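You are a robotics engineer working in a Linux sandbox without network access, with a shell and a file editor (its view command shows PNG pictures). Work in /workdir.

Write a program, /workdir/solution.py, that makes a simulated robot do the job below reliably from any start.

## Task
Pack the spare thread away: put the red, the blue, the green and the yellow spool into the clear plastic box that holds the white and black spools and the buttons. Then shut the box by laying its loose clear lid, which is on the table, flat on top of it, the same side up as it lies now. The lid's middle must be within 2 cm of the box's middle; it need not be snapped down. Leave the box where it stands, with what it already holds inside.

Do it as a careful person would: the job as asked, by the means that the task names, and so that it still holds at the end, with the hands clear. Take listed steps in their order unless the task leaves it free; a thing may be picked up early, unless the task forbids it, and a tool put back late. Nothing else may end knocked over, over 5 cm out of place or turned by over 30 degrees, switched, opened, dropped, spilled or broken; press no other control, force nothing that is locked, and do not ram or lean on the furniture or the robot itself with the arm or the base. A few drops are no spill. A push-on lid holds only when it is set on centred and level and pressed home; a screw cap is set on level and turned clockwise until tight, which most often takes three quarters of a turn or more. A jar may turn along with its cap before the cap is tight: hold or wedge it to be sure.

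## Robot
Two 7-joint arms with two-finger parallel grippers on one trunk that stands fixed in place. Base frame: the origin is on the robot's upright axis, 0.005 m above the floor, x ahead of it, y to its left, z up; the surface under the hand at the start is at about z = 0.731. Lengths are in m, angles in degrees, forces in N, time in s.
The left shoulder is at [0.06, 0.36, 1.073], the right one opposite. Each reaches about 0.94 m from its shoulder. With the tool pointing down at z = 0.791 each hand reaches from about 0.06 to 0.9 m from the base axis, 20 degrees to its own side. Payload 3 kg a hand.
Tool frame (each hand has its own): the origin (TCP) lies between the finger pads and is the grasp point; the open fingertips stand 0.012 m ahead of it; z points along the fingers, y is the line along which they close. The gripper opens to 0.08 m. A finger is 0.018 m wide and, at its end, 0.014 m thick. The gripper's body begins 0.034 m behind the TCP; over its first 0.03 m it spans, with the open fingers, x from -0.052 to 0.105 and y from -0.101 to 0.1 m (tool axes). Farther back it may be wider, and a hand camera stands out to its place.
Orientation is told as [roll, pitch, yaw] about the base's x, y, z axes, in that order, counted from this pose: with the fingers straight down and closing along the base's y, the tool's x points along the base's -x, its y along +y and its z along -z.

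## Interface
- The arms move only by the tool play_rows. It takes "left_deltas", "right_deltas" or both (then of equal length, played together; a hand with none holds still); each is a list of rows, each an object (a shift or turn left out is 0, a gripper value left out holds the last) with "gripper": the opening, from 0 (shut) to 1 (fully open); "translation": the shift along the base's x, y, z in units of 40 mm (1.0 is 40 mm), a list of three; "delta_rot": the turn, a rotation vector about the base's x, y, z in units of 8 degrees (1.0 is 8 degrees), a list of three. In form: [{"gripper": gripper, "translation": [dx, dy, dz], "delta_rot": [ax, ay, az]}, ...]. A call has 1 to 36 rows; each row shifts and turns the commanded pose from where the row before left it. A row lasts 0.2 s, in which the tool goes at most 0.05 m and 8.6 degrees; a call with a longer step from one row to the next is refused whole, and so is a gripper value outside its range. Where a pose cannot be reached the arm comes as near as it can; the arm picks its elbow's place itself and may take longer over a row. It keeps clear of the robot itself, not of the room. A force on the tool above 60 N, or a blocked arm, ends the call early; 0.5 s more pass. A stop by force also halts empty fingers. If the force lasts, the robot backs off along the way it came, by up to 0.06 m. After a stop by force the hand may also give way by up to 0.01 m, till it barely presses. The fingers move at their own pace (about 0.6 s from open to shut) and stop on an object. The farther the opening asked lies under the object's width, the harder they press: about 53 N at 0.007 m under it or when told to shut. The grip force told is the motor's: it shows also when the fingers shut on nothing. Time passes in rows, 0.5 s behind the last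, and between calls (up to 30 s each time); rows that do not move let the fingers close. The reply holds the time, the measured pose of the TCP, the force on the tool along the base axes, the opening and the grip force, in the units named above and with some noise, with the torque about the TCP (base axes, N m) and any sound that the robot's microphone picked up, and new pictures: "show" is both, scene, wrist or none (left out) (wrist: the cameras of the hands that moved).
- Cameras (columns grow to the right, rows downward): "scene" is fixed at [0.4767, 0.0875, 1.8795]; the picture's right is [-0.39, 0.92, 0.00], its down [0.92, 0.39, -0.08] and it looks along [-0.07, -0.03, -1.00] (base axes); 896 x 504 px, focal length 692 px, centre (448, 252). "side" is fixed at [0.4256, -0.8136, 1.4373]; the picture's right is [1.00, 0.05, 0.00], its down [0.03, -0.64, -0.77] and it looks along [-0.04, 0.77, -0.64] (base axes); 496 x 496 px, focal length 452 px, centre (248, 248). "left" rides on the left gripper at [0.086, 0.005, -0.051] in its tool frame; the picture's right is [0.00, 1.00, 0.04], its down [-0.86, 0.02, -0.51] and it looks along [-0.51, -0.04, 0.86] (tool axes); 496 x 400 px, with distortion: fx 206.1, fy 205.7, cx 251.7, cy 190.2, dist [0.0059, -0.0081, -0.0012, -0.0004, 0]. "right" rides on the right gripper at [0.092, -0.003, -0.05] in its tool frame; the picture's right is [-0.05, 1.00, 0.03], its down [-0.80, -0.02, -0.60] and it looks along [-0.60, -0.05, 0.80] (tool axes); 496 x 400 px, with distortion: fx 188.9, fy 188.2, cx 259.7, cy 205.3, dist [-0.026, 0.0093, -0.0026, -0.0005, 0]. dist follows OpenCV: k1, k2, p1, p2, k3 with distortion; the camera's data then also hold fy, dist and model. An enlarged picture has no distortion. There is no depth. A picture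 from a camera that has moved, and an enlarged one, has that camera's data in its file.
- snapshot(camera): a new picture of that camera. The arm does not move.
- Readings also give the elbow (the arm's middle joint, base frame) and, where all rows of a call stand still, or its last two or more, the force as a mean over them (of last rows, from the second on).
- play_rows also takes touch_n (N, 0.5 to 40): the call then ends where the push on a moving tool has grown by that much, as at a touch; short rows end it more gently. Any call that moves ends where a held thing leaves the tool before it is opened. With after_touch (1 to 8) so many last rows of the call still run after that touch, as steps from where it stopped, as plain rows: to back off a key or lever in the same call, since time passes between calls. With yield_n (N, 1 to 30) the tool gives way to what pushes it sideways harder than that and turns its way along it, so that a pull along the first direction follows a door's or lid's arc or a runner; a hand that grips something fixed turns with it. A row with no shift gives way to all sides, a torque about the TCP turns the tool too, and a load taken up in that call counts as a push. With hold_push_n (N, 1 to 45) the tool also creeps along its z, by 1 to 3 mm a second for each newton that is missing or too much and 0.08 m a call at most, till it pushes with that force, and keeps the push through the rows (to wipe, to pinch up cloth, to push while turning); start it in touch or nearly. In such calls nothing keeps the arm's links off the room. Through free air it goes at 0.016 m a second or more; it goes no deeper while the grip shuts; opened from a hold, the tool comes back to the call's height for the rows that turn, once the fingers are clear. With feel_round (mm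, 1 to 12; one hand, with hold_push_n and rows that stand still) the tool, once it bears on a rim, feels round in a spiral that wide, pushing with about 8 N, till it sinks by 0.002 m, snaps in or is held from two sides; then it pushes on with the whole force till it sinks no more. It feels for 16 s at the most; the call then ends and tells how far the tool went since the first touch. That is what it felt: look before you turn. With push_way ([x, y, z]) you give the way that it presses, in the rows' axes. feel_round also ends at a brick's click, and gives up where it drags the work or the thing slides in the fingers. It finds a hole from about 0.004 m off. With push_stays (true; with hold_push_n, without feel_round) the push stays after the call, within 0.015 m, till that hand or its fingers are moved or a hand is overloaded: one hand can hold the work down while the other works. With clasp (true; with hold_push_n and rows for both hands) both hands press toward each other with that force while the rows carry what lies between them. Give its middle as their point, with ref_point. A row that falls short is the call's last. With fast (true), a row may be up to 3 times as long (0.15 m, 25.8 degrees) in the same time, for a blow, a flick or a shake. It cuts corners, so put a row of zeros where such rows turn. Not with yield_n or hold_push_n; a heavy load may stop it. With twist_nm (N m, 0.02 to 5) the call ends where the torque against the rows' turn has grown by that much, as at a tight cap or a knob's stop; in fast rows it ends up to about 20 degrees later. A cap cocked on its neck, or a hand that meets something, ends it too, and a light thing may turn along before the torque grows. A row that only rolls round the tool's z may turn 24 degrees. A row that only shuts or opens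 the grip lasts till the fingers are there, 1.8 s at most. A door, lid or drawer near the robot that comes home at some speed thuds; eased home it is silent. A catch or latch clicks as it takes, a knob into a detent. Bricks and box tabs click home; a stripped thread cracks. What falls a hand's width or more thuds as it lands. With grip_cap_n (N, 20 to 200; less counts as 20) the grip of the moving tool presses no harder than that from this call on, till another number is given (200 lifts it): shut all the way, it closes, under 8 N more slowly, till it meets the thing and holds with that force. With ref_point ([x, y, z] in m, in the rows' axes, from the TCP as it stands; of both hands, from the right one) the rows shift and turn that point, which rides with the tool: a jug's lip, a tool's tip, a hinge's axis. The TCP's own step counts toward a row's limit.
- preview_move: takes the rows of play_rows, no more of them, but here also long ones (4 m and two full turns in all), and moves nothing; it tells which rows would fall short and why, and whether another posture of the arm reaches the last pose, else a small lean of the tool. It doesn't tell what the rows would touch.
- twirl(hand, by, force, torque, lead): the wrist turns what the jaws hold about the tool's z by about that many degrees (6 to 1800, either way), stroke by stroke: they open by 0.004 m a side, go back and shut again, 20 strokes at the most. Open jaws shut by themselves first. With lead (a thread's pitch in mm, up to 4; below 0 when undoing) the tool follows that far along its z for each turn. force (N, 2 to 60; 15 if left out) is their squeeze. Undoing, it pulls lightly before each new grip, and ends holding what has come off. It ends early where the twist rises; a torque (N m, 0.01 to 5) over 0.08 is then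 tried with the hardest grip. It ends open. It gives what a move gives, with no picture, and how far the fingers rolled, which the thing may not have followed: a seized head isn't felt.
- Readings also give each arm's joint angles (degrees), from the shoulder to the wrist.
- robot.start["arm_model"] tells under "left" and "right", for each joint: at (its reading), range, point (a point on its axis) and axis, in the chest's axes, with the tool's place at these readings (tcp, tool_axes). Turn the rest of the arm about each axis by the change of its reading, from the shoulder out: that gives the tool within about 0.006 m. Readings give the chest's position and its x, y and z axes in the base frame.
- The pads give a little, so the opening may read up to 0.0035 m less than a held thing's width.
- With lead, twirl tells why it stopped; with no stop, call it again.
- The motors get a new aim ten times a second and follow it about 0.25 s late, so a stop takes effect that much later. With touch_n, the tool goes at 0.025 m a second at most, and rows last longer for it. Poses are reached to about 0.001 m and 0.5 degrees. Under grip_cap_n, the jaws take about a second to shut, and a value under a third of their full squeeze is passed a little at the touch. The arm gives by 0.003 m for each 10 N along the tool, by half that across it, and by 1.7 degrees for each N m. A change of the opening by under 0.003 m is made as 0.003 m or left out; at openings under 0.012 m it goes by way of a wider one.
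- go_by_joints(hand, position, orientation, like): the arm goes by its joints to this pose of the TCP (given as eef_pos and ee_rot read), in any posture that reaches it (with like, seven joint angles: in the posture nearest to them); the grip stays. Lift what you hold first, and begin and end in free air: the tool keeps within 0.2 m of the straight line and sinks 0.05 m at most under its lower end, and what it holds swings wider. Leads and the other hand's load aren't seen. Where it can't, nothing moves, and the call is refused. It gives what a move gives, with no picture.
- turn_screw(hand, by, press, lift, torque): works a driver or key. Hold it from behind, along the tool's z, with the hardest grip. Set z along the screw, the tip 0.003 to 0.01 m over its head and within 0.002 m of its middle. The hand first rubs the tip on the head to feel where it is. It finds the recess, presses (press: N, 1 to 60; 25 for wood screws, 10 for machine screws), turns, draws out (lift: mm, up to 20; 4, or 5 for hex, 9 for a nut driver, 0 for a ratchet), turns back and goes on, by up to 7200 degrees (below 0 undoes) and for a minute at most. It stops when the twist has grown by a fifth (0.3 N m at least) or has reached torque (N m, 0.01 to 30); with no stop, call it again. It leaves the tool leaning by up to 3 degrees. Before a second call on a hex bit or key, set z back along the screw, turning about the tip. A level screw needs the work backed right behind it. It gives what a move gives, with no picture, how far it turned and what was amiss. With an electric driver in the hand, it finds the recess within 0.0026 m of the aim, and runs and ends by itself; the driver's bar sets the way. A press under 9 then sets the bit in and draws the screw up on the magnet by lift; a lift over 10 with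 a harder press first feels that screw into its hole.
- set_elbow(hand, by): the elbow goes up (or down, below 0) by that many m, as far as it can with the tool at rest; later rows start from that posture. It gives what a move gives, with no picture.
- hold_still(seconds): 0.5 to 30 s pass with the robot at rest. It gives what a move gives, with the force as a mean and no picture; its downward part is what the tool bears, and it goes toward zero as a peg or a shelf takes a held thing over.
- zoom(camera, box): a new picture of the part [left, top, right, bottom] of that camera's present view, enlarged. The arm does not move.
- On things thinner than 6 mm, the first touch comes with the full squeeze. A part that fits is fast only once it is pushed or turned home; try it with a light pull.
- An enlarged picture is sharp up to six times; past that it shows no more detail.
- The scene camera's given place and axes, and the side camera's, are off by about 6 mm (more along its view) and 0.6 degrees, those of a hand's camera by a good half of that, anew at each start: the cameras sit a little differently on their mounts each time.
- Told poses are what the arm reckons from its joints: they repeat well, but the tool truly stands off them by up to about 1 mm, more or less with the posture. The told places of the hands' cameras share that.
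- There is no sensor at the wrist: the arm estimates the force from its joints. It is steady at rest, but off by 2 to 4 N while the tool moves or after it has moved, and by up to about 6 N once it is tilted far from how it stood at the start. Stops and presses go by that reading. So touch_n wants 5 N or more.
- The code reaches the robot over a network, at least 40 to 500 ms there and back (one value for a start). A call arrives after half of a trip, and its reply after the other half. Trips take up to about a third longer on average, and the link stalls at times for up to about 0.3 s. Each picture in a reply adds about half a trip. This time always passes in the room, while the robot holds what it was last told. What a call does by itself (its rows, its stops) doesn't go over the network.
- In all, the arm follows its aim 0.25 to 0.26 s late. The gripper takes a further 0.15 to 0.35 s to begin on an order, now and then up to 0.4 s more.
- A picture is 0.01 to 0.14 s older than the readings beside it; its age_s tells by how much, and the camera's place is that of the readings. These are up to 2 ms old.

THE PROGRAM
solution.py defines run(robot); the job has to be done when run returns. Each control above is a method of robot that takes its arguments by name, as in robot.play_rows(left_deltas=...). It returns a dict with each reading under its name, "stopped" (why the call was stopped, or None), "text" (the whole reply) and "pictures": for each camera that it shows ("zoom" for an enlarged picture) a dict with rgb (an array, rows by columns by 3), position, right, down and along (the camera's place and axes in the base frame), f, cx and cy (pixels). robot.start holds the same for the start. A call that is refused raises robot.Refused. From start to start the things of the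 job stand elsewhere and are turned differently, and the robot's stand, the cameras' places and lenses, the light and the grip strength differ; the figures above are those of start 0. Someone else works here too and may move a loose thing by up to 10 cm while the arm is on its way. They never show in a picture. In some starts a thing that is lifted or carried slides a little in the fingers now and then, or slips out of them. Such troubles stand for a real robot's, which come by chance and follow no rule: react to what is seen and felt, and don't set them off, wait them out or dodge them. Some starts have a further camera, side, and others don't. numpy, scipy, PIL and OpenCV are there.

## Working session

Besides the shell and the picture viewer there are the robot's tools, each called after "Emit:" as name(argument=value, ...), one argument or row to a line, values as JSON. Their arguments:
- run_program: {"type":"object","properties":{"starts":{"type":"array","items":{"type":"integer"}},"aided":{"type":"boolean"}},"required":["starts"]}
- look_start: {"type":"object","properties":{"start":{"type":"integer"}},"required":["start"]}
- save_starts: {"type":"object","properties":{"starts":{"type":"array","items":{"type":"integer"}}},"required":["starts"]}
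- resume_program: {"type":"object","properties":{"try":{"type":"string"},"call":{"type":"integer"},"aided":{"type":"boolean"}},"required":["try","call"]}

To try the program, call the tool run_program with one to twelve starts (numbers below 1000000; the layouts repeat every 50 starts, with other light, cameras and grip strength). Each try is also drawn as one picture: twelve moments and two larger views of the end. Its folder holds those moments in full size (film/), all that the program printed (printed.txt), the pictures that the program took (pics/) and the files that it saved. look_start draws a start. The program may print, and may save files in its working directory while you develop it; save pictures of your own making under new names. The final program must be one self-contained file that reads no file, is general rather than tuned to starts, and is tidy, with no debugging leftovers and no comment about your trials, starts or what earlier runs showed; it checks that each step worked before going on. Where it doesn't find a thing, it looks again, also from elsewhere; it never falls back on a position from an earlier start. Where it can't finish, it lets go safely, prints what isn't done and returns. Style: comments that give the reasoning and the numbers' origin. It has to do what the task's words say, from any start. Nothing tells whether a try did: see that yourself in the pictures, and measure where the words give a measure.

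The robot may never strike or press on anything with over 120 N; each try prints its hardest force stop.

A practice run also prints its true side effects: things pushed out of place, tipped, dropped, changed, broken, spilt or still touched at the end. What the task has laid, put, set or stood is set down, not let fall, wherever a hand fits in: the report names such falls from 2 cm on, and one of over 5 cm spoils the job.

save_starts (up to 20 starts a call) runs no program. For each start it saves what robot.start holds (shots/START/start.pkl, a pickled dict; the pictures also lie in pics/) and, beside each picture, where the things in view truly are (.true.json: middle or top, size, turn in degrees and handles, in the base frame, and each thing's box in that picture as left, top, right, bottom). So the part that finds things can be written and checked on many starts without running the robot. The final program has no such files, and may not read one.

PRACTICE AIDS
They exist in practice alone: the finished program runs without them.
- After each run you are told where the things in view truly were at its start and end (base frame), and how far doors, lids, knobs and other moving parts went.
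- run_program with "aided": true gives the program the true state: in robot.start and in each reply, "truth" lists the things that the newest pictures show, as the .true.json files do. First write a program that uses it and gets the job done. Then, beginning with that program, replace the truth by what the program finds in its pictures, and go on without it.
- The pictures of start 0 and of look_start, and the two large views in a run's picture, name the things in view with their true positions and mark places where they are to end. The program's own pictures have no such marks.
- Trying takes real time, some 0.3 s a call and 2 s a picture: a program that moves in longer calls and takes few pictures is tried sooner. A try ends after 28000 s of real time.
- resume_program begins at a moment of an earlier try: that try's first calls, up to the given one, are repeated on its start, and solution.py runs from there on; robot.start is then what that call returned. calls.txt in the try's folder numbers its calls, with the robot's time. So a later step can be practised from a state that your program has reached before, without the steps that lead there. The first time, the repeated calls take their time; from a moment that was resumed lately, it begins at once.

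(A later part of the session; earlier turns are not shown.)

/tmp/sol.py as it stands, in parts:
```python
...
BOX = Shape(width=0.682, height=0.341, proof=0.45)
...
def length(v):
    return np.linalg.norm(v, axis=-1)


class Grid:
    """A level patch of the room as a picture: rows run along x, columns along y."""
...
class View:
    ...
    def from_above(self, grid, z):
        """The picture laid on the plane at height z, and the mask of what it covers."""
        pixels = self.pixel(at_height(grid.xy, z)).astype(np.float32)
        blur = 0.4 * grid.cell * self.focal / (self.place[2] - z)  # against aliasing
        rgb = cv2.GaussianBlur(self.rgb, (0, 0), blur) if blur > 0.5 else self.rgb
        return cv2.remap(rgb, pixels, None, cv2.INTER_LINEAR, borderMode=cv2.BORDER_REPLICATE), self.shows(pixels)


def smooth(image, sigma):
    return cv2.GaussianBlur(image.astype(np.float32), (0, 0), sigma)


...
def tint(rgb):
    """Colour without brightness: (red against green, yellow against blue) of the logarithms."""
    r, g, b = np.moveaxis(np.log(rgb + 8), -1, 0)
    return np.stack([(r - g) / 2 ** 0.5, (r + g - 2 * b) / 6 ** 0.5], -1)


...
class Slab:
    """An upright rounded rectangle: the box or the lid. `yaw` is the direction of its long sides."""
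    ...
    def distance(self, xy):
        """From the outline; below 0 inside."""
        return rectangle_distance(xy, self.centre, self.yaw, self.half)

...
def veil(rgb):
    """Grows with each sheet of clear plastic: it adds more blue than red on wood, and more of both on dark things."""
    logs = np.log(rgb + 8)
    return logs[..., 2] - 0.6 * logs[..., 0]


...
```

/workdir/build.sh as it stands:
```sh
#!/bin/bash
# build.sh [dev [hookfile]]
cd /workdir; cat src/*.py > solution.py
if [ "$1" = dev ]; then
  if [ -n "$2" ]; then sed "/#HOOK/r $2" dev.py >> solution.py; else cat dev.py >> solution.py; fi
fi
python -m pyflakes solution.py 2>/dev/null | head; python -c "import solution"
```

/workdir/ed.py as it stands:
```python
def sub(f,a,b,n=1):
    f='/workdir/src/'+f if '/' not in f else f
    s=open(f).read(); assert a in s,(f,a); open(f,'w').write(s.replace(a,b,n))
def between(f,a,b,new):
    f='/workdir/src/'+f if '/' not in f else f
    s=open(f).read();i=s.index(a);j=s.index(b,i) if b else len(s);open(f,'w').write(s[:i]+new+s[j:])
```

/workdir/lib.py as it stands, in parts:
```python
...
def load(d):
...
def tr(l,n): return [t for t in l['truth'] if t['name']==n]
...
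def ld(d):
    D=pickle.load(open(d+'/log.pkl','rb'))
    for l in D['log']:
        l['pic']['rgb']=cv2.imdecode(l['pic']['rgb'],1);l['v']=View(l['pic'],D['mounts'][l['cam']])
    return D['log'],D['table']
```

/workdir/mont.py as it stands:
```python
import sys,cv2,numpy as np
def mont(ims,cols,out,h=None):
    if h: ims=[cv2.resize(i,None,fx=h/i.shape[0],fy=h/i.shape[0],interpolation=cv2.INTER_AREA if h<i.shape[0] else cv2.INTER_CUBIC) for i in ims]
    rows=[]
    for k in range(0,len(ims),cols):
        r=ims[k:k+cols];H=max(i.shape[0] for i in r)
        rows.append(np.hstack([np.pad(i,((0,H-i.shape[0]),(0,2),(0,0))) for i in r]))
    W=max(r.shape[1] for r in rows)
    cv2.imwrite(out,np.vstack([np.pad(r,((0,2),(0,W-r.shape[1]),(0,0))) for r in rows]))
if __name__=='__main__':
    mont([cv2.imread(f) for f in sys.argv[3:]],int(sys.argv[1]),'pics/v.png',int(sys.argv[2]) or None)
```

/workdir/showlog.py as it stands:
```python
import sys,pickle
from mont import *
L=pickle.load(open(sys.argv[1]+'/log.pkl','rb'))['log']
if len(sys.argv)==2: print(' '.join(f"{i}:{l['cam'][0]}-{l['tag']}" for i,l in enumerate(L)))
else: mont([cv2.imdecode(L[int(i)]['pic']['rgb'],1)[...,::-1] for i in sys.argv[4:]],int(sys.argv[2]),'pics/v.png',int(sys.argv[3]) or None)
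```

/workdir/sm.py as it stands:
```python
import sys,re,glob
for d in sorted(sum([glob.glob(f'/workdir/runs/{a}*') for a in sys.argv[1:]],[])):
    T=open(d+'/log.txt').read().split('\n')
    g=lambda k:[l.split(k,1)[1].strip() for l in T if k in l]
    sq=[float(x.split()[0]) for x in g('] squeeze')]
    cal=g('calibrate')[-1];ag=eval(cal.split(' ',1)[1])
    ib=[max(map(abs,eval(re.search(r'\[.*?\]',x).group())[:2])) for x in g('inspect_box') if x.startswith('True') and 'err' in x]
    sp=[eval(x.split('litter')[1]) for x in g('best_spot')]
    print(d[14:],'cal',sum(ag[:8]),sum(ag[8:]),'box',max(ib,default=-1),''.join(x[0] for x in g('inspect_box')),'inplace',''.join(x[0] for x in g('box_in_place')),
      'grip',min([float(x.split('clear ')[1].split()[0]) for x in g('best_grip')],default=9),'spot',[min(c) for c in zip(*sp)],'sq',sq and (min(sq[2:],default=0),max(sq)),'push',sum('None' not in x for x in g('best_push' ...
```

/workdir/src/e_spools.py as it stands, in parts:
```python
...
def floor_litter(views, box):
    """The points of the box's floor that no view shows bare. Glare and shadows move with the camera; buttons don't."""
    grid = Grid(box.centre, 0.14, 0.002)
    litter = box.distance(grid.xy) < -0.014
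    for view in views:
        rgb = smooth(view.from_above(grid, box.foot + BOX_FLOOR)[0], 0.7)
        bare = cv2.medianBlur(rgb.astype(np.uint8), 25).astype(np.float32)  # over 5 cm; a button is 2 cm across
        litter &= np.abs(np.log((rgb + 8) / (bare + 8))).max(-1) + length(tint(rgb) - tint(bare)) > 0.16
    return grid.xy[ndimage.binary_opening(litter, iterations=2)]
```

View /workdir/pics/v.png

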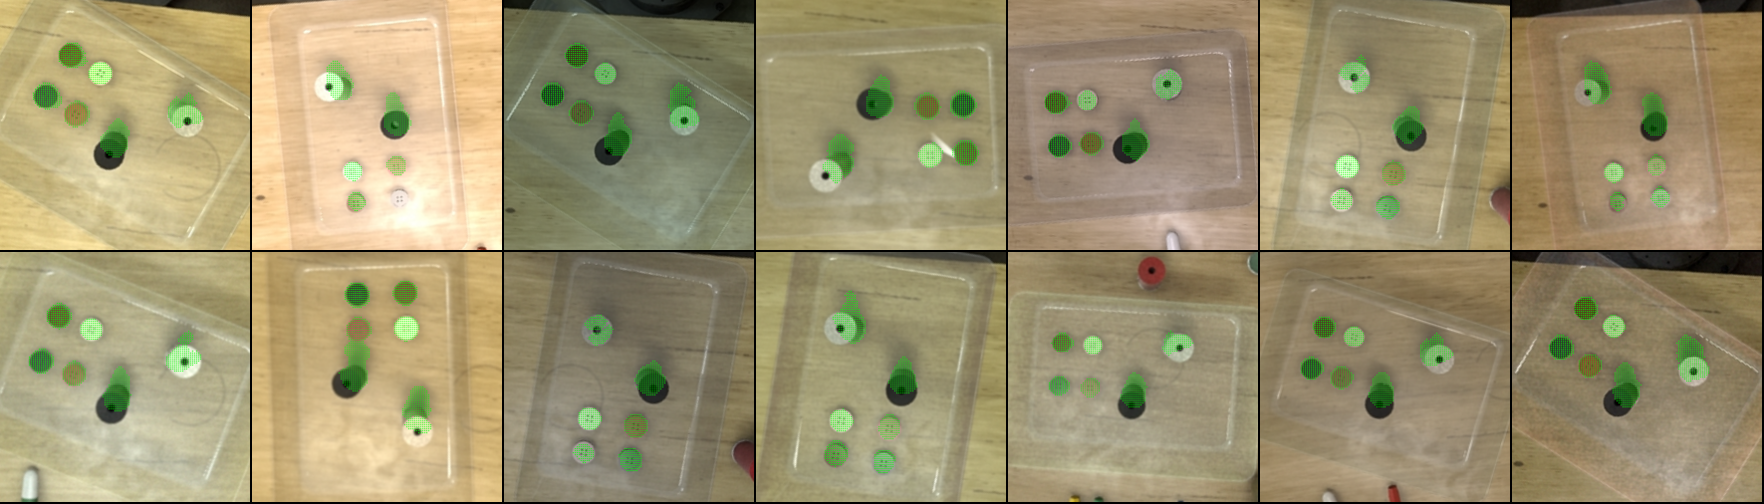

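View /workdir/runs/014_start7/film.png

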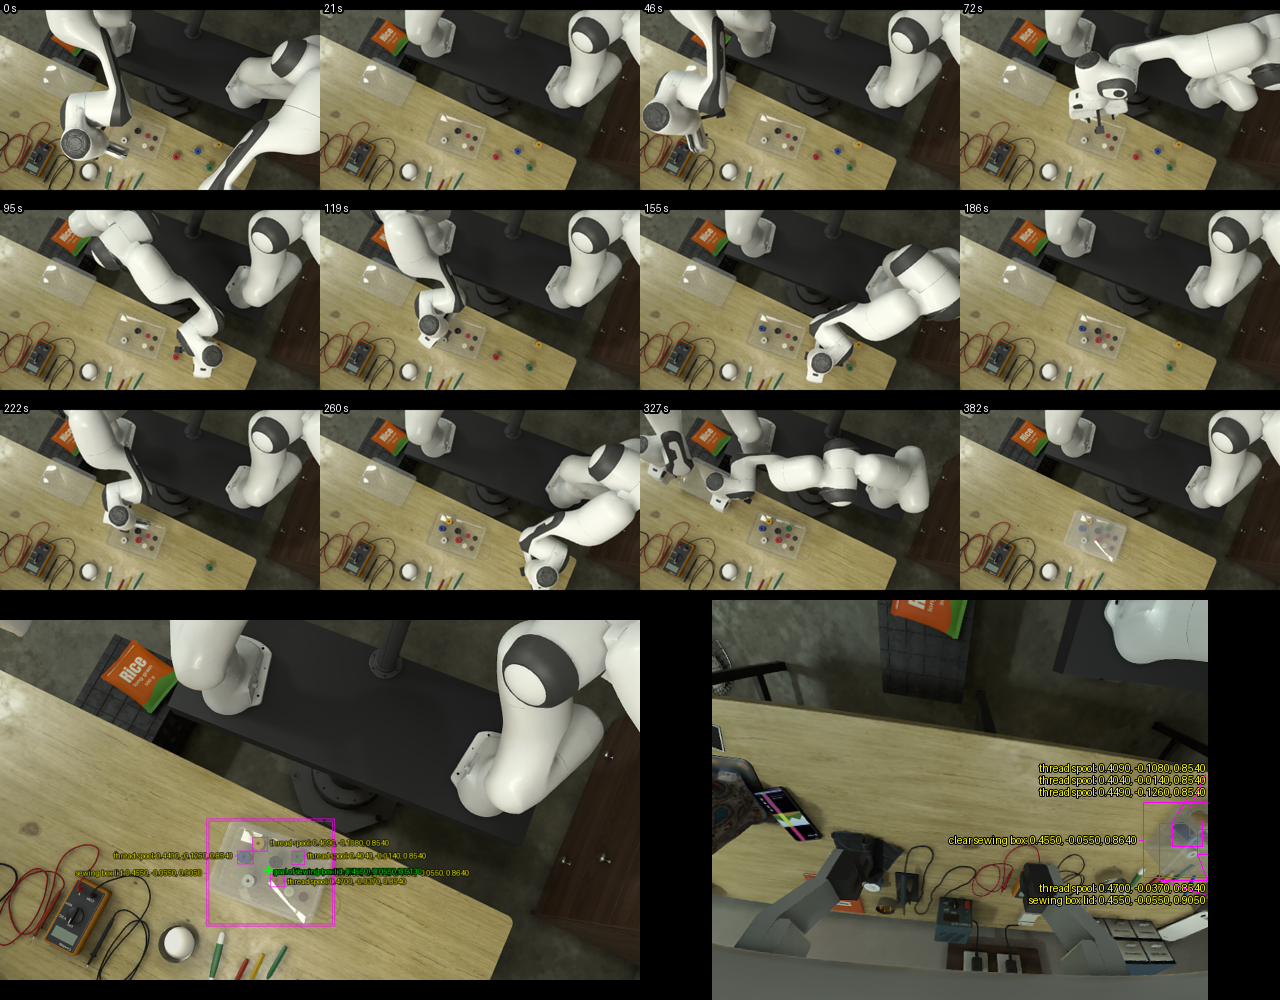

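```bash
cd /workdir; python - <<'E'
import json,glob,numpy as np,collections,pickle
R=collections.defaultdict(list)
def add(T):
    for t in T:
        c=t.get('centre') or t.get('top')
        if c and abs(c[1])>.55 and c[2]>.85: R[t['name']].append([*c,c[2]+t.get('size',[0,0,0])[2]/2])
for f in glob.glob('shots/*/pics/*.true.json'):
    T=json.load(open(f));add(T if isinstance(T,list) else T['things'])
for f in glob.glob('runs/01[34]*/log.pkl'):
    for l in pickle.load(open(f,'rb'))['log'][:15]: add(l['truth'])
for k,v in R.items(): v=np.array(v);print(k,len(v),v.min(0).round(2),v.max(0).round(2))
E
python mont.py 3 400 start0/pics/000_side.png $(ls shots/[1-9]/pics/000_side.png | head -2)
```

```text
pen 21 [0.05 0.96 0.98 0.99] [0.14 1.   1.03 1.04]
repair ticket 2 [-0.08  0.89  0.92  0.92] [-0.08  0.89  0.92  0.92]
```

View /workdir/pics/v.png

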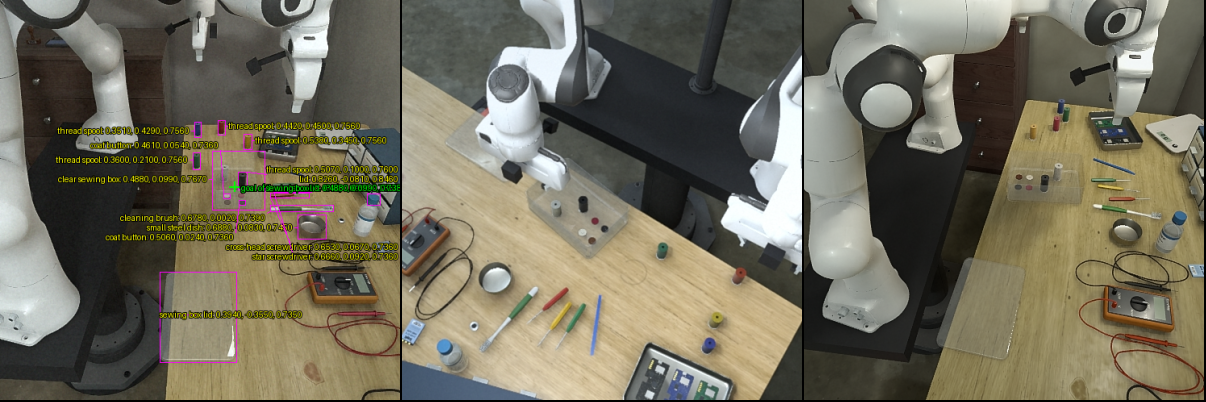

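```bash
cd /workdir; cat > t17.py <<'E'
from lib import *
for d in sys.argv[1:]:
    L,z=ld(d);t=tr(L[14],'clear sewing box')[0];B=Slab(BOX,t['centre'][:2],t['yaw'],t['size'][0],z);V=[L[15]['v'],L[16]['v']]
    g=Grid(B.centre,.14,.002);C=[]
    for v in V:
        rgb=smooth(v.from_above(g,z+.004)[0],.7);bare=cv2.medianBlur(rgb.astype(np.uint8),25).astype(np.float32)
        C.append(np.abs(np.log((rgb+8)/(bare+8))).max(-1)+length(tint(rgb)-tint(bare)))
    c=np.min(C,0);ins=B.distance(g.xy)<-.014
    o=ndimage.grey_opening(c*ins,footprint=ndimage.iterate_structure(ndimage.generate_binary_structure(2,1),2))
    bt=[u['centre'][:2] for u in tr(L[15],'coat button')];sp=[u['centre'][:2] for u in tr(L[15],'thread spool')]
    free=ins&(np.min([length(g.xy-p) for p in bt],0)>.015)&(np.min([length(g.xy-p) for p in sp],0)>.036)
    print(d[5:],'med %.3f'%np.median(c[ins]),'buttons',np.round(sorted(np.median(o[length(g.xy-p)<.007]) for p in bt),2),'bg max %.2f'%o[free].max(),[(o[free]>q).sum() for q in(.06,.08,.1)])
E
python t17.py runs/014* runs/013* | sed 's/np.int64//g'
```

```text
014_start10 med 0.034 buttons [0.47 0.99 1.04 1.05] bg max 0.19 [(177), (103), (57)]
014_start11 med 0.031 buttons [0.11 0.24 0.37 0.39] bg max 0.09 [(93), (3), (0)]
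014_start56 med 0.034 buttons [0.34 1.13 1.23 1.41] bg max 0.14 [(35), (12), (5)]
014_start7 med 0.031 buttons [0.39 0.76 1.13 1.28] bg max 0.14 [(146), (59), (8)]
014_start71 med 0.031 buttons [0.24 1.1  1.27 1.33] bg max 0.17 [(149), (65), (33)]
014_start73 med 0.033 buttons [0.25 0.31 0.57 0.65] bg max 0.11 [(144), (29), (5)]
014_start8 med 0.035 buttons [0.2  0.28 0.28 0.5 ] bg max 0.08 [(41), (0), (0)]
014_start9 med 0.035 buttons [0.44 0.89 0.99 1.03] bg max 0.12 [(144), (36), (13)]
013_start2 med 0.030 buttons [0.69 0.85 1.15 1.16] bg max 0.16 [(215), (60), (18)]
013_start23 med 0.034 buttons [0.17 0.38 0.48 0.81] bg max 0.09 [(162), (31), (0)]
013_start3 med 0.036 buttons [0.2  0.28 0.35 0.38] bg max 0.17 [(221), (91), (44)]
013_start4 med 0.029 buttons [0.42 0.46 0.47 0.71] bg max 0.11 [(34), (9), (2)]
013_start5 med 0.036 buttons [0.37 0.97 0.98 1.05] bg max 0.11 [(21), (6), (2)]
013_start6 med 0.038 buttons [0.57 1.15 1.2  1.25] bg max 0.12 [(118), (24), (4)]
```

```bash
cd /workdir; python - <<'E'
from ed import *
sub('e_spools.py','length(tint(rgb) - tint(bare)) > 0.16','length(tint(rgb) - tint(bare)) > 0.1')
E
./build.sh dev
```

```text
(no output)
```

Emit:
run_program(
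  starts=[12,13,14,15,16,17,19,20],
)

```text
start 12: the program ran to its end; ended at 400 s after 221 calls; force stops 0; side effects: none; picture: runs/015_start12/film.png
truly, at the start (base frame, m): thread spool middle [0.35, 0.396, 0.833], turned 117.0 degrees; clear sewing box middle [0.426, 0.058, 0.847], turned -71.0 degrees; thread spool middle [0.343, 0.301, 0.833], turned 129.0 degrees; thread spool middle [0.506, 0.345, 0.833], turned 13.0 degrees; thread spool middle [0.402, 0.47, 0.833], turned 102.0 degrees; sewing box lid middle [0.395, -0.396, 0.811], turned -85.0 degrees; thread spool middle [0.446, 0.064, 0.837], turned -71.0 degrees; coat button middle [0.468, -0.016, 0.812], turned -71.0 degrees; coat button middle [0.457, 0.017, 0.812], turned -71.0 degrees; coat button middle [0.423, -0.031, 0.812], turned -71.0 degrees; coat button middle [0.412, 0.002, 0.812], turned -71.0 degrees; thread spool middle [0.377, 0.086, 0.837], turned -71.0 degrees; cleaning brush middle [0.659, 0.011, 0.816], turned 0.0 degrees; cross-head screwdriver middle [0.685, 0.057, 0.812], turned -2.0 degrees; star screwdriver middle [0.678, 0.104, 0.812], turned 6.0 degrees; plastic pry tool middle [0.606, 0.163, 0.809], turned 13.0 degrees
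truly, at the end (base frame, m): thread spool middle [0.402, 0.032, 0.837], turned 147.0 degrees; clear sewing box middle [0.426, 0.056, 0.847], turned -71.0 degrees; thread spool middle [0.405, 0.13, 0.837], turned 120.0 degrees; thread spool middle [0.493, 0.019, 0.837], turned -96.0 degrees; thread spool middle [0.431, 0.104, 0.837], turned 91.0 degrees; sewing box lid middle [0.426, 0.057, 0.887], turned -71.0 degrees
truly, parts that move: kitchen scale tare button slides from 0 (shut) to 2 (open) mm: -0 at the start, -0 to -0 on the way, -0 at the end; multimeter dial turns from 0 (shut) to 100 (open) degrees: 0 at the start, 0 to 0 on the way, 0 at the end

start 13: the program ran to its end; ended at 354 s after 219 calls; force stops 0; side effects: none; picture: runs/015_start13/film.png
truly, at the start (base frame, m): thread spool middle [0.387, 0.162, 0.755], turned -50.0 degrees; clear sewing box middle [0.51, 0.213, 0.768], turned 86.0 degrees; thread spool middle [0.399, 0.508, 0.755], turned 63.0 degrees; thread spool middle [0.379, 0.311, 0.755], turned 104.0 degrees; thread spool middle [0.477, 0.505, 0.755], turned -155.0 degrees; sewing box lid middle [0.427, -0.301, 0.736], turned -85.0 degrees; thread spool middle [0.541, 0.172, 0.759], turned 86.0 degrees; thread spool middle [0.49, 0.214, 0.759], turned 86.0 degrees; cleaning brush middle [0.673, 0.061, 0.74], turned 21.0 degrees; cross-head screwdriver middle [0.674, 0.115, 0.737], turned 19.0 degrees; star screwdriver middle [0.685, 0.158, 0.737], turned 6.0 degrees; coat button middle [0.498, 0.258, 0.737], turned 86.0 degrees; coat button middle [0.542, 0.255, 0.737], turned 86.0 degrees; small steel dish middle [0.719, -0.004, 0.746], turned -78.0 degrees; flat screwdriver middle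 [0.692, 0.187, 0.737], turned 5.0 degrees; coat button middle [0.5, 0.29, 0.737], turned 86.0 degrees
truly, at the end (base frame, m): thread spool middle [0.505, 0.14, 0.759], turned -110.0 degrees; clear sewing box middle [0.51, 0.213, 0.768], turned 86.0 degrees; thread spool middle [0.487, 0.171, 0.759], turned 32.0 degrees; thread spool middle [0.524, 0.227, 0.759], turned 124.0 degrees; thread spool middle [0.467, 0.264, 0.759], turned -135.0 degrees; sewing box lid middle [0.51, 0.213, 0.806], turned -94.0 degrees
truly, parts that move: multimeter dial turns from 0 (shut) to 100 (open) degrees: 0 at the start, 0 to 0 on the way, 0 at the end; soldering station switch turns from 0 (shut) to 16 (open) degrees: -0 at the start, -0 to -0 on the way, -0 at the end; kitchen scale tare button slides from 0 (shut) to 2 (open) mm: -0 at the start, -0 to -0 on the way, -0 at the end

start 14: the program ran to its end; ended at 391 s after 220 calls; force stops 0; side effects: none; picture: runs/015_start14/film.png
truly, at the start (base frame, m): thread spool middle [0.479, 0.352, 0.822], turned 53.0 degrees; clear sewing box middle [0.453, 0.052, 0.834], turned -48.0 degrees; thread spool middle [0.415, 0.497, 0.822], turned -31.0 degrees; thread spool middle [0.428, 0.231, 0.822], turned 133.0 degrees; thread spool middle [0.403, 0.405, 0.822], turned 26.0 degrees; sewing box lid middle [0.391, -0.396, 0.799], turned -90.0 degrees; thread spool middle [0.469, 0.065, 0.826], turned -48.0 degrees; coat button middle [0.519, 0.001, 0.8], turned -48.0 degrees; coat button middle [0.484, -0.03, 0.8], turned -48.0 degrees; coat button middle [0.496, 0.027, 0.8], turned -48.0 degrees; coat button middle [0.461, -0.004, 0.8], turned -48.0 degrees; thread spool middle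 [0.399, 0.058, 0.826], turned -48.0 degrees; cross-head screwdriver middle [0.7, 0.023, 0.8], turned 5.0 degrees; star screwdriver middle [0.697, 0.062, 0.8], turned -3.0 degrees; small steel dish middle [0.696, -0.115, 0.809], turned -141.0 degrees; cleaning brush middle [0.722, -0.028, 0.803], turned 8.0 degrees
truly, at the end (base frame, m): thread spool middle [0.455, 0.125, 0.826], turned -36.0 degrees; clear sewing box middle [0.454, 0.052, 0.834], turned -48.0 degrees; thread spool middle [0.525, 0.044, 0.826], turned -152.0 degrees; thread spool middle [0.424, 0.102, 0.826], turned 122.0 degrees; thread spool middle [0.452, 0.028, 0.826], turned -23.0 degrees; sewing box lid middle [0.453, 0.053, 0.873], turned -48.0 degrees
truly, parts that move: kitchen scale tare button slides from 0 (shut) to 2 (open) mm: -0 at the start, -0 to -0 on the way, -0 at the end; multimeter dial turns from 0 (shut) to 100 (open) degrees: 0 at the start, 0 to 0 on the way, 0 at the end

start 15: the program ran to its end; ended at 360 s after 222 calls; force stops 1, the hardest at 60 N; side effects: none; picture: runs/015_start15/film.png
truly, at the start (base frame, m): thread spool middle [0.481, 0.364, 0.757], turned 55.0 degrees; clear sewing box middle [0.533, 0.152, 0.768], turned 37.0 degrees; thread spool middle [0.65, 0.371, 0.757], turned -49.0 degrees; thread spool middle [0.557, 0.493, 0.757], turned 111.0 degrees; thread spool middle [0.5, 0.433, 0.757], turned -142.0 degrees; sewing box lid middle [0.427, -0.329, 0.736], turned -96.0 degrees; thread spool middle [0.521, 0.167, 0.761], turned 37.0 degrees; thread spool middle [0.522, 0.102, 0.761], turned 37.0 degrees; coat button middle [0.558, 0.189, 0.738], turned 37.0 degrees; coat button middle [0.584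, 0.208, 0.738], turned 37.0 degrees; lid middle [0.905, -0.127, 0.846], turned -107.0 degrees; cross-head screwdriver middle [0.775, 0.036, 0.737], turned 5.0 degrees; star screwdriver middle [0.763, 0.066, 0.737], turned -5.0 degrees; cleaning brush middle [0.796, -0.03, 0.74], turned 12.0 degrees; small steel dish middle [0.792, -0.102, 0.746], turned -113.0 degrees; flat screwdriver middle [0.766, 0.093, 0.737], turned -2.0 degrees
truly, at the end (base frame, m): thread spool middle [0.484, 0.133, 0.761], turned 94.0 degrees; clear sewing box middle [0.533, 0.151, 0.768], turned 37.0 degrees; thread spool middle [0.574, 0.128, 0.761], turned -49.0 degrees; thread spool middle [0.544, 0.215, 0.761], turned 81.0 degrees; thread spool middle [0.552, 0.148, 0.761], turned -143.0 degrees; sewing box lid middle [0.533, 0.15, 0.805], turned -143.0 degrees; pen middle [0.28, 0.997, 0.919], turned 1.0 degrees
truly, parts that move: multimeter dial turns from 0 (shut) to 100 (open) degrees: 0 at the start, 0 to 0 on the way, 0 at the end

start 16: the program ran to its end; ended at 363 s after 222 calls; force stops 0; side effects: none; picture: runs/015_start16/film.png
truly, at the start (base frame, m): thread spool middle [0.433, 0.125, 0.717], turned 12.0 degrees; clear sewing box middle [0.545, 0.117, 0.728], turned -96.0 degrees; thread spool middle [0.643, 0.396, 0.717], turned 179.0 degrees; thread spool middle [0.461, 0.362, 0.717], turned -15.0 degrees; thread spool middle [0.472, 0.464, 0.717], turned -152.0 degrees; sewing box lid middle [0.399, -0.332, 0.698], turned -96.0 degrees; coat button middle [0.51, 0.048, 0.699], turned -96.0 degrees; coat button middle [0.552, 0.044, 0.699], turned -96.0 degrees; coat button middle [0.513, 0.079, 0.699], turned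 -96.0 degrees; coat button middle [0.555, 0.075, 0.699], turned -96.0 degrees; thread spool middle [0.563, 0.116, 0.721], turned -96.0 degrees; cleaning brush middle [0.682, -0.031, 0.702], turned 0.0 degrees; thread spool middle [0.516, 0.157, 0.721], turned -96.0 degrees; cross-head screwdriver middle [0.708, 0.015, 0.699], turned -12.0 degrees; small steel dish middle [0.717, -0.106, 0.707], turned -81.0 degrees; star screwdriver middle [0.717, 0.052, 0.699], turned -5.0 degrees
truly, at the end (base frame, m): thread spool middle [0.559, 0.184, 0.721], turned -58.0 degrees; clear sewing box middle [0.545, 0.118, 0.728], turned -96.0 degrees; thread spool middle [0.533, 0.065, 0.721], turned 159.0 degrees; thread spool middle [0.521, 0.11, 0.721], turned -6.0 degrees; thread spool middle [0.564, 0.151, 0.721], turned 179.0 degrees; sewing box lid middle [0.545, 0.118, 0.764], turned -96.0 degrees
truly, parts that move: multimeter dial turns from 0 (shut) to 100 (open) degrees: 0 at the start, 0 to 0 on the way, 0 at the end; soldering station switch turns from 0 (shut) to 16 (open) degrees: -0 at the start, -0 to -0 on the way, -0 at the end; kitchen scale tare button slides from 0 (shut) to 2 (open) mm: -0 at the start, -0 to -0 on the way, -0 at the end

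start 17: the program ran to its end; ended at 400 s after 238 calls; force stops 0; side effects: none; picture: runs/015_start17/film.png
truly, at the start (base frame, m): thread spool middle [0.386, 0.238, 0.735], turned 41.0 degrees; clear sewing box middle [0.471, 0.012, 0.747], turned -61.0 degrees; thread spool middle [0.533, 0.342, 0.735], turned -57.0 degrees; thread spool middle [0.501, 0.402, 0.735], turned -83.0 degrees; thread spool middle [0.455, 0.537, 0.735], turned 26.0 degrees; sewing box lid middle [0.471, -0.278, 0.717], turned -84.0 degrees; black test lead plug middle [0.729, -0.182, 0.747], turned -84.0 degrees; small steel dish middle [0.736, -0.001, 0.726], turned -63.0 degrees; thread spool middle [0.487, 0.021, 0.739], turned -61.0 degrees; coat button middle [0.519, -0.045, 0.718], turned -61.0 degrees; coat button middle [0.504, -0.018, 0.718], turned -61.0 degrees; lid middle [0.904, 0.018, 0.823], turned -63.0 degrees; red test lead plug middle [0.732, -0.211, 0.747], turned -84.0 degrees; black test lead middle [0.77, -0.093, 0.718]; coat button middle [0.482, -0.065, 0.718], turned -61.0 degrees; coat button middle [0.467, -0.038, 0.718], turned -61.0 degrees
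truly, at the end (base frame, m): thread spool middle [0.45, 0.065, 0.739], turned 30.0 degrees; clear sewing box middle [0.471, 0.013, 0.747], turned -61.0 degrees; thread spool middle [0.488, 0.073, 0.739], turned -158.0 degrees; thread spool middle [0.528, -0.005, 0.739], turned -23.0 degrees; thread spool middle [0.455, -0.011, 0.739], turned 45.0 degrees; sewing box lid middle [0.471, 0.013, 0.783], turned -61.0 degrees; pen middle [0.004, 0.893, 0.895], turned -20.0 degrees
truly, parts that move: multimeter dial turns from 0 (shut) to 100 (open) degrees: 0 at the start, 0 to 0 on the way, 0 at the end; kitchen scale tare button slides from 0 (shut) to 2 (open) mm: -0 at the start, -0 to -0 on the way, -0 at the end

start 19: the program ran to its end; ended at 370 s after 223 calls; force stops 0; side effects: none; picture: runs/015_start19/film.png
truly, at the start (base frame, m): thread spool middle [0.42, 0.422, 0.746], turned -173.0 degrees; clear sewing box middle [0.453, 0.14, 0.76], turned -130.0 degrees; thread spool middle [0.499, 0.355, 0.746], turned -17.0 degrees; thread spool middle [0.559, 0.358, 0.746], turned 171.0 degrees; thread spool middle [0.578, 0.435, 0.746], turned -62.0 degrees; sewing box lid middle [0.4, -0.291, 0.728], turned -90.0 degrees; thread spool middle [0.467, 0.127, 0.75], turned -130.0 degrees; coat button middle [0.436, 0.098, 0.729], turned -130.0 degrees; coat button middle [0.415, 0.074, 0.729], turned -130.0 degrees; thread spool middle [0.452, 0.191, 0.75], turned -130.0 degrees; coat button middle [0.403, 0.126, 0.729], turned -130.0 degrees; coat button middle [0.383, 0.102, 0.729], turned -130.0 degrees; cross-head screwdriver middle [0.691, 0.108, 0.729], turned -2.0 degrees; star screwdriver middle [0.692,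 0.135, 0.729], turned 1.0 degrees; flat screwdriver middle [0.692, 0.162, 0.729], turned 4.0 degrees; cleaning brush middle [0.719, 0.065, 0.732], turned -1.0 degrees
truly, at the end (base frame, m): thread spool middle [0.496, 0.174, 0.75], turned -124.0 degrees; clear sewing box middle [0.453, 0.14, 0.76], turned -130.0 degrees; thread spool middle [0.433, 0.147, 0.75], turned 34.0 degrees; thread spool middle [0.517, 0.148, 0.75], turned -179.0 degrees; thread spool middle [0.456, 0.076, 0.75], turned -72.0 degrees; sewing box lid middle [0.452, 0.14, 0.796], turned -131.0 degrees
truly, parts that move: kitchen scale tare button slides from 0 (shut) to 2 (open) mm: -0 at the start, -0 to -0 on the way, -0 at the end; multimeter dial turns from 0 (shut) to 100 (open) degrees: 0 at the start, 0 to 0 on the way, 0 at the end; soldering station switch turns from 0 (shut) to 16 (open) degrees: -0 at the start, -0 to -0 on the way, -0 at the end; heat dial turns from 0 (shut) to 100 (open) degrees: 0 at the start, 0 to 0 on the way, 0 at the end

start 20: the program ran to its end; ended at 1080 s after 643 calls; force stops 0; side effects: microphone was pushed out of place; spudger was pushed out of place; star driver was pushed out of place; scrap tray was pushed out of place; cross driver was pushed out of place; board brush was pushed out of place; picture: runs/015_start20/film.png
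truly, at the start (base frame, m): thread spool middle [0.612, 0.476, 0.751], turned 84.0 degrees; clear sewing box middle [0.509, 0.012, 0.765], turned 84.0 degrees; thread spool middle [0.536, 0.39, 0.751], turned 56.0 degrees; thread spool middle [0.474, 0.482, 0.751], turned -11.0 degrees; thread spool middle [0.528, 0.448, 0.751], turned -140.0 degrees; sewing box lid middle [0.436, -0.302, 0.733], turned -92.0 degrees; thread spool middle [0.49, 0.014, 0.755], turned 84.0 degrees; thread spool middle [0.539, -0.03, 0.755], turned 84.0 degrees; coat button middle [0.5, 0.056, 0.734], turned 84.0 degrees; coat button middle [0.503, 0.088, 0.734], turned 84.0 degrees; coat button middle [0.543, 0.052, 0.734], turned 84.0 degrees; coat button middle [0.546, 0.083, 0.734], turned 84.0 degrees; scrap tray middle [0.728, 0.399, 0.743], turned -90.0 degrees; scrap circuit board middle [0.728, 0.4, 0.734], turned -90.0 degrees; scrap circuit board middle [0.729, 0.346, 0.734], turned -90.0 degrees
truly, at the end (base frame, m): thread spool middle [0.523, 0.068, 0.755], turned 63.0 degrees; clear sewing box middle [0.509, 0.011, 0.765], turned 84.0 degrees; thread spool middle [0.471, 0.066, 0.755], turned 86.0 degrees; thread spool middle [0.523, 0.003, 0.755], turned -21.0 degrees; thread spool middle [0.486, -0.027, 0.755], turned 120.0 degrees; sewing box lid middle [0.436, -0.302, 0.733], turned -92.0 degrees
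truly, parts that move: multimeter dial turns from 0 (shut) to 100 (open) degrees: 0 at the start, 0 to 0 on the way, 0 at the end; kitchen scale tare button slides from 0 (shut) to 2 (open) mm: -0 at the start, -0 to -0 on the way, -0 at the end; sim card drawer slides from 0 (shut) to 96 (open) mm: 0 at the start, 0 to 0 on the way, 0 at the end; loudspeaker drawer slides from 0 (shut) to 96 (open) mm: 0 at the start, 0 to 0 on the way, 0 at the end
Looking again: the right arm can't get there (it found no way there; nothing moved)
Looking again: the right arm can't get there (it found no way there; nothing moved)
Looking again: the right arm can't get there (it found no way there; nothing moved)
Looking again: the right arm can't get there (it found no way there; nothing moved)
Looking again: the lid doesn't go where it should
Not done: the spools are in the box, but the lid isn't on it.
```

```bash
cd /workdir; python sm.py 015
```

```text
015_start12 cal 590 811 box -1 TTTTT inplace TTTTFT grip 0.034 spot [0.012, 0.018, 0.012, 0.01] sq (17.6, 21.3) push 0 lid ['[0.3945, -0.3963, 94.4816, 0.2391] [0.0, 0.0, 0.0]', '[0.3965, -0.3963, 94.4816, 0.2391] [2.0, 0.0, 0.0]', '[0.4244, 0.0569, 109.028, 0.2396] [-2.0, -0.0, 0.0]']
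015_start13 cal 465 731 box -1 TTTTT inplace TTTTT grip 0.012 spot [0.011, 0.014, 0.01, 0.007] sq (15.8, 20.2) push 0 lid ['[0.4289, -0.3016, 94.6598, 0.2197] [2.0, 0.0, 0.0]', '[0.4269, -0.3016, 94.6598, 0.2197] [0.0, 0.0, 0.0]', '[0.5099, 0.2126, 86.3273, 0.2194] [0.0, 0.0, 0.0]']
015_start14 cal 694 824 box -1 TTTTT inplace TTTTT grip 0.012 spot [0.009, 0.014, 0.01, 0.006] sq (19.4, 23.4) push 0 lid ['[0.3904, -0.3963, 90.1129, 0.2336] [0.0, 0.0, 0.0]', '[0.3904, -0.3963, 90.1129, 0.2336] [0.0, 0.0, 0.0]', '[0.452, 0.0532, 131.6879, 0.2349] [-2.0, 2.0, 0.0]']
015_start15 cal 307 601 box -1 TTTTT inplace TTTTT grip 0.02 spot [0.007, 0.011, 0.009, 0.004] sq (16.2, 21.6) push 0 lid ['[0.4265, -0.3291, 83.5385, 0.2158] [0.0, 0.0, 0.0]', '[0.4285, -0.3291, 83.5385, 0.2158] [2.0, 0.0, 0.0]', '[0.5309, 0.1514, 36.9182, 0.216] [-2.0, 0.0, 0.0]']
015_start16 cal 418 612 box -1 TTTTT inplace TTTTT grip 0.012 spot [0.01, 0.013, 0.008, 0.003] sq (18.0, 22.9) push 0 lid ['[0.4002, -0.3311, 84.31, 0.2077] [2.0, 0.0, 0.0]', '[0.4002, -0.3311, 84.31, 0.2077] [2.0, 0.0, 0.0]', '[0.5457, 0.1176, 84.2864, 0.2083] [0.0, 0.0, 0.0]']
015_start17 cal 606 442 box -1 TTTTT inplace TTTTT grip 0.027 spot [0.015, 0.012, 0.008, 0.005] sq (16.5, 21.0) push 1 lid ['[0.481, -0.3733, 95.7847, 0.2104] [0.0, 0.0, 0.0]', '[0.481, -0.3733, 95.7847, 0.2104] [0.0, 0.0, 0.0]', '[0.4696, 0.0143, 119.0805, 0.2109] [-2.0, 2.0, 0.0]']
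015_start19 cal 444 617 box -1 TTTTT inplace TTTTFT grip 0.013 spot [0.009, 0.013, 0.009, 0.007] sq (16.5, 23.0) push 0 lid ['[0.401, -0.2901, 89.6707, 0.2151] [2.0, 0.0, 0.0]', '[0.401, -0.2901, 89.6707, 0.2151] [2.0, 0.0, 0.0]', '[0.4499, 0.1428, 49.6887, 0.2159] [-2.0, 2.0, 0.0]']
015_start20 cal 509 523 box -1 TTTTT inplace TTTT grip 0.018 spot [0.012, 0.013, 0.009, 0.004] sq [] push 24 lid []
```

```bash
cd /workdir; grep -B4 -A3 -m2 "find_lid" runs/015_start20/log.txt | cut -c1-160; python showlog.py runs/015_start20 | cut -c560-900; python showlog.py runs/015_start20 3 420 39 40 41; grep -B2 -A2 "60 N\|above" runs/015_start15/log.txt | cut -c1-200; grep -A1 STOP runs/015_start15/log.txt | cut -c1-140
```

```text
162|267.3 outlines [0.49, 0.27, 0.23] [0.5033, 0.0205, 83.9013, 0.2]
162|267.3 [38] inspect_box True [0.5043, 0.0214, 83.8818, 0.1974] b(0.471,0.067) y(0.485,-0.027) -(0.490,0.013) g(0.522,0.003) r(0.523,0.068) -(0.537,-0.030) 0.
164|274.0 outlines [0.9, 0.85, 0.48] [0.736, 0.405, 92.0, 0.2018]
170|282.8 outlines [0.67, 0.37, 0.36] [0.7345, 0.3915, 90.5, 0.1988]
170|282.8 [41] find_lid [0.7343, 0.3924, 90.4349, 0.1978]
170|282.8 [41] best_push 0.15 ('left', [0.733, 0.508, 0.744], [0.001, -0.176, 0.0], -0.82, 0.0)
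175|293.6 STOP play_rows stopped in row 15 (left hand): the force on the tool changed by as much as was asked; the commanded 
175|293.6 [41] feel l [0.1, -0.4, 3.9] [0.8, 1.8, 1.2] 0.0796
182|309.1 outlines [0.85, 0.8, 0.47] [0.508, 0.012, 84.0, 0.2018]
188|317.1 outlines [0.73, 0.41, 0.34] [0.736, 0.2025, 89.0, 0.2048]
188|317.1 [44] find_lid [0.7355, 0.2027, 90.8517, 0.2034]
188|317.1 [44] best_push 0.036 ('left', [0.734, 0.33, 0.741], [0.001, -0.096, 0.0], -1.0, 0.0)
193|326.8 STOP play_rows stopped in row 13 (left hand): the force on the tool changed by as much as was asked; the commanded 
193|326.8 [44] feel l [0.1, 0.7, 4.8] [1.4, -1.7, 0.6] 0.0796
ct_box 39:s-find_lid 40:l-find_lid 41:l-find_lid 42:s-find_lid 43:l-find_lid 44:l-find_lid 45:s-find_lid 46:l-find_lid 47:l-find_lid 48:s-find_lid 49:l-find_lid 50:l-find_lid 51:s-find_lid 52:l-find_lid 53:l-find_lid 54:s-find_lid 55:l-find_lid 56:l-find_lid 57:s-find_lid 58:l-find_lid 59:l-find_lid 60:s-find_lid 61:l-find_lid 62:l-find_li
189|298.2 STOP play_rows stopped in row 15 (left hand): the force on the tool changed by as much as was asked; the commanded 
189|298.2 [45] feel l [0.3, 0.0, 5.1] [0.8, -3.0, 2.1] 0.0799
192|304.2 STOP play_rows stopped in row 15 (right hand): the force on the tool passed its limit at 60 N (the readings are fro
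192|304.2 [45] feel r [0.9, 0.7, 4.7] [0.5, 0.1, 1.9] 0.0799
195|308.6 [45] squeeze 14.1 [0.0, 14.0, 3.0] [-3.0, -14.0, 1.0]
69|113.5 STOP play_rows stopped in row 20 (left hand): the force on the tool changed by as much as was asked; the commanded 
69|113.5 [21] feel l [0.5, -0.1, 1.9] [0.3, -1.0, 1.3] 0.0223
--
97|158.3 STOP play_rows stopped in row 20 (left hand): the force on the tool changed by as much as was asked; the commanded 
97|158.3 [26] feel l [0.0, -0.4, 2.0] [-1.3, -2.3, 1.1] 0.0214
--
125|203.0 STOP play_rows stopped in row 20 (left hand): the force on the tool changed by as much as was asked; the commanded 
125|203.0 [31] feel l [0.0, -0.0, 1.8] [-0.1, -1.4, 1.0] 0.0226
--
153|246.9 STOP play_rows stopped in row 20 (left hand): the force on the tool changed by as much as was asked; the commanded 
153|246.9 [36] feel l [-0.3, -0.1, 1.2] [-0.6, -2.1, 1.0] 0.0226
--
189|298.2 STOP play_rows stopped in row 15 (left hand): the force on the tool changed by as much as was asked; the commanded 
189|298.2 [45] feel l [0.3, 0.0, 5.1] [0.8, -3.0, 2.1] 0.0799
192|304.2 STOP play_rows stopped in row 15 (right hand): the force on the tool passed its limit at 60 N (the readings are fro
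192|304.2 [45] feel r [0.9, 0.7, 4.7] [0.5, 0.1, 1.9] 0.0799
```

View /workdir/pics/v.png

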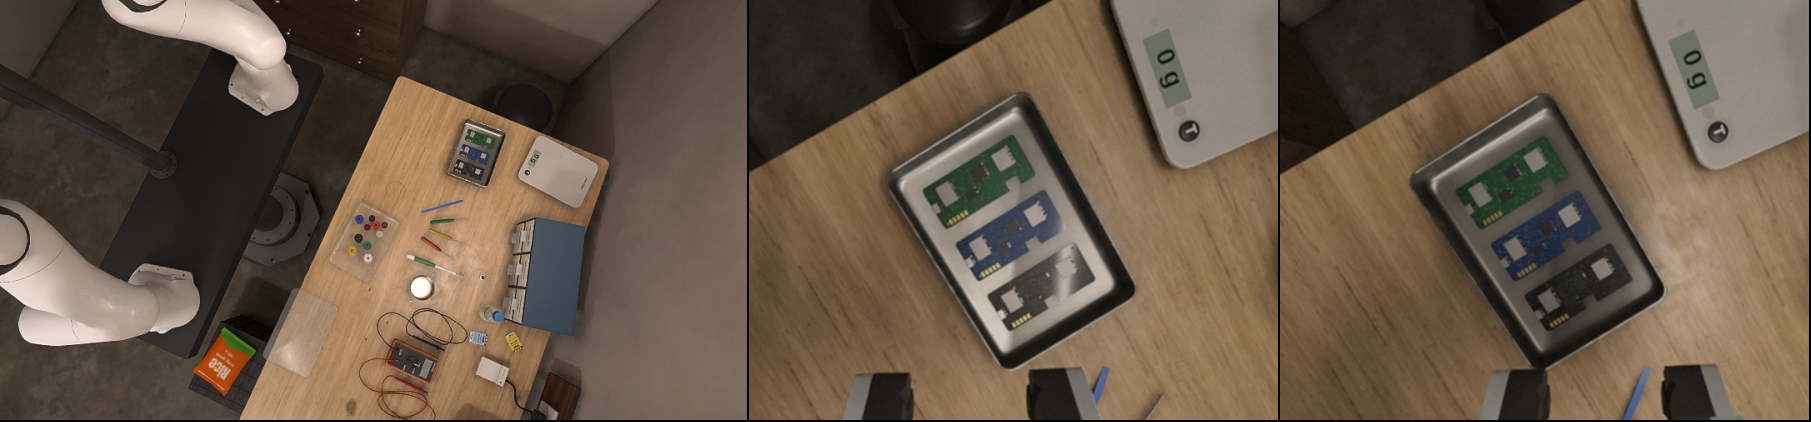

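```bash
cd /workdir; grep -B1 "inspect_box" runs/015_start20/log.txt | grep outlines | cut -c1-100; for d in runs/01[345]*; do echo -n "${d:9} "; grep -B1 "inspect_box" $d/log.txt | grep outlines | sed 's/.*outlines \[\([0-9.]*\).*/\1/' | tr '\n' ' '; echo -n "; "; done; echo; python - <<'E'
from lib import *
L,z=ld('runs/015_start20');B=Slab(BOX,[.509,.012],84,.212,z);ims=[]
for i in (32,37,38):
    v=L[i]['v'];g=Grid(B.centre,.16,.001);rgb=v.from_above(g,B.top)[0];ve=veil(smooth(rgb,.8))
    ims+=[rgb[...,::-1].astype(np.uint8),np.dstack([np.clip((ve-np.median(ve))*500+128,0,255).astype(np.uint8)]*3)]
mont(ims,6,'pics/v.png',290)
E
```

```text
47|78.2 outlines [0.49, 0.25, 0.22] [0.5035, 0.021, 84.0, 0.2]
78|129.9 outlines [0.49, 0.24, 0.23] [0.5036, 0.021, 83.7131, 0.2]
106|175.8 outlines [0.47, 0.25, 0.23] [0.5034, 0.0203, 83.7808, 0.2]
134|221.2 outlines [0.48, 0.25, 0.25] [0.5047, 0.0201, 83.8488, 0.2]
162|267.3 outlines [0.49, 0.27, 0.23] [0.5033, 0.0205, 83.9013, 0.2]
start2 ; start23 ; start3 ; start4 ; start5 ; start6 ; start10 0.91 0.87 0.87 0.86 0.84 ; start11 0.75 0.77 0.79 0.79 0.79 ; start56 0.75 0.77 0.76 0.75 0.72 ; start7 0.9 0.94 0.93 0.93 0.93 ; start71 0.81 0.81 0.8 0.8 0.8 0.79 ; start73 0.89 0.88 0.87 0.88 0.88 ; start8 0.92 0.93 0.94 0.95 0.94 ; start9 0.75 0.76 0.75 0.73 0.71 ; start12 0.73 0.73 0.74 0.75 0.74 ; start13 0.9 0.9 0.9 0.9 0.89 ; start14 0.81 0.83 0.83 0.84 0.82 ; start15 0.89 0.91 0.91 0.9 0.9 ; start16 0.94 0.94 0.95 0.95 0.96 ; start17 0.85 0.87 0.88 0.88 0.88 ; start19 0.91 0.91 0.91 0.92 0.9 ; start20 0.49 0.49 0.47 0.48 0.49 ; 
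```

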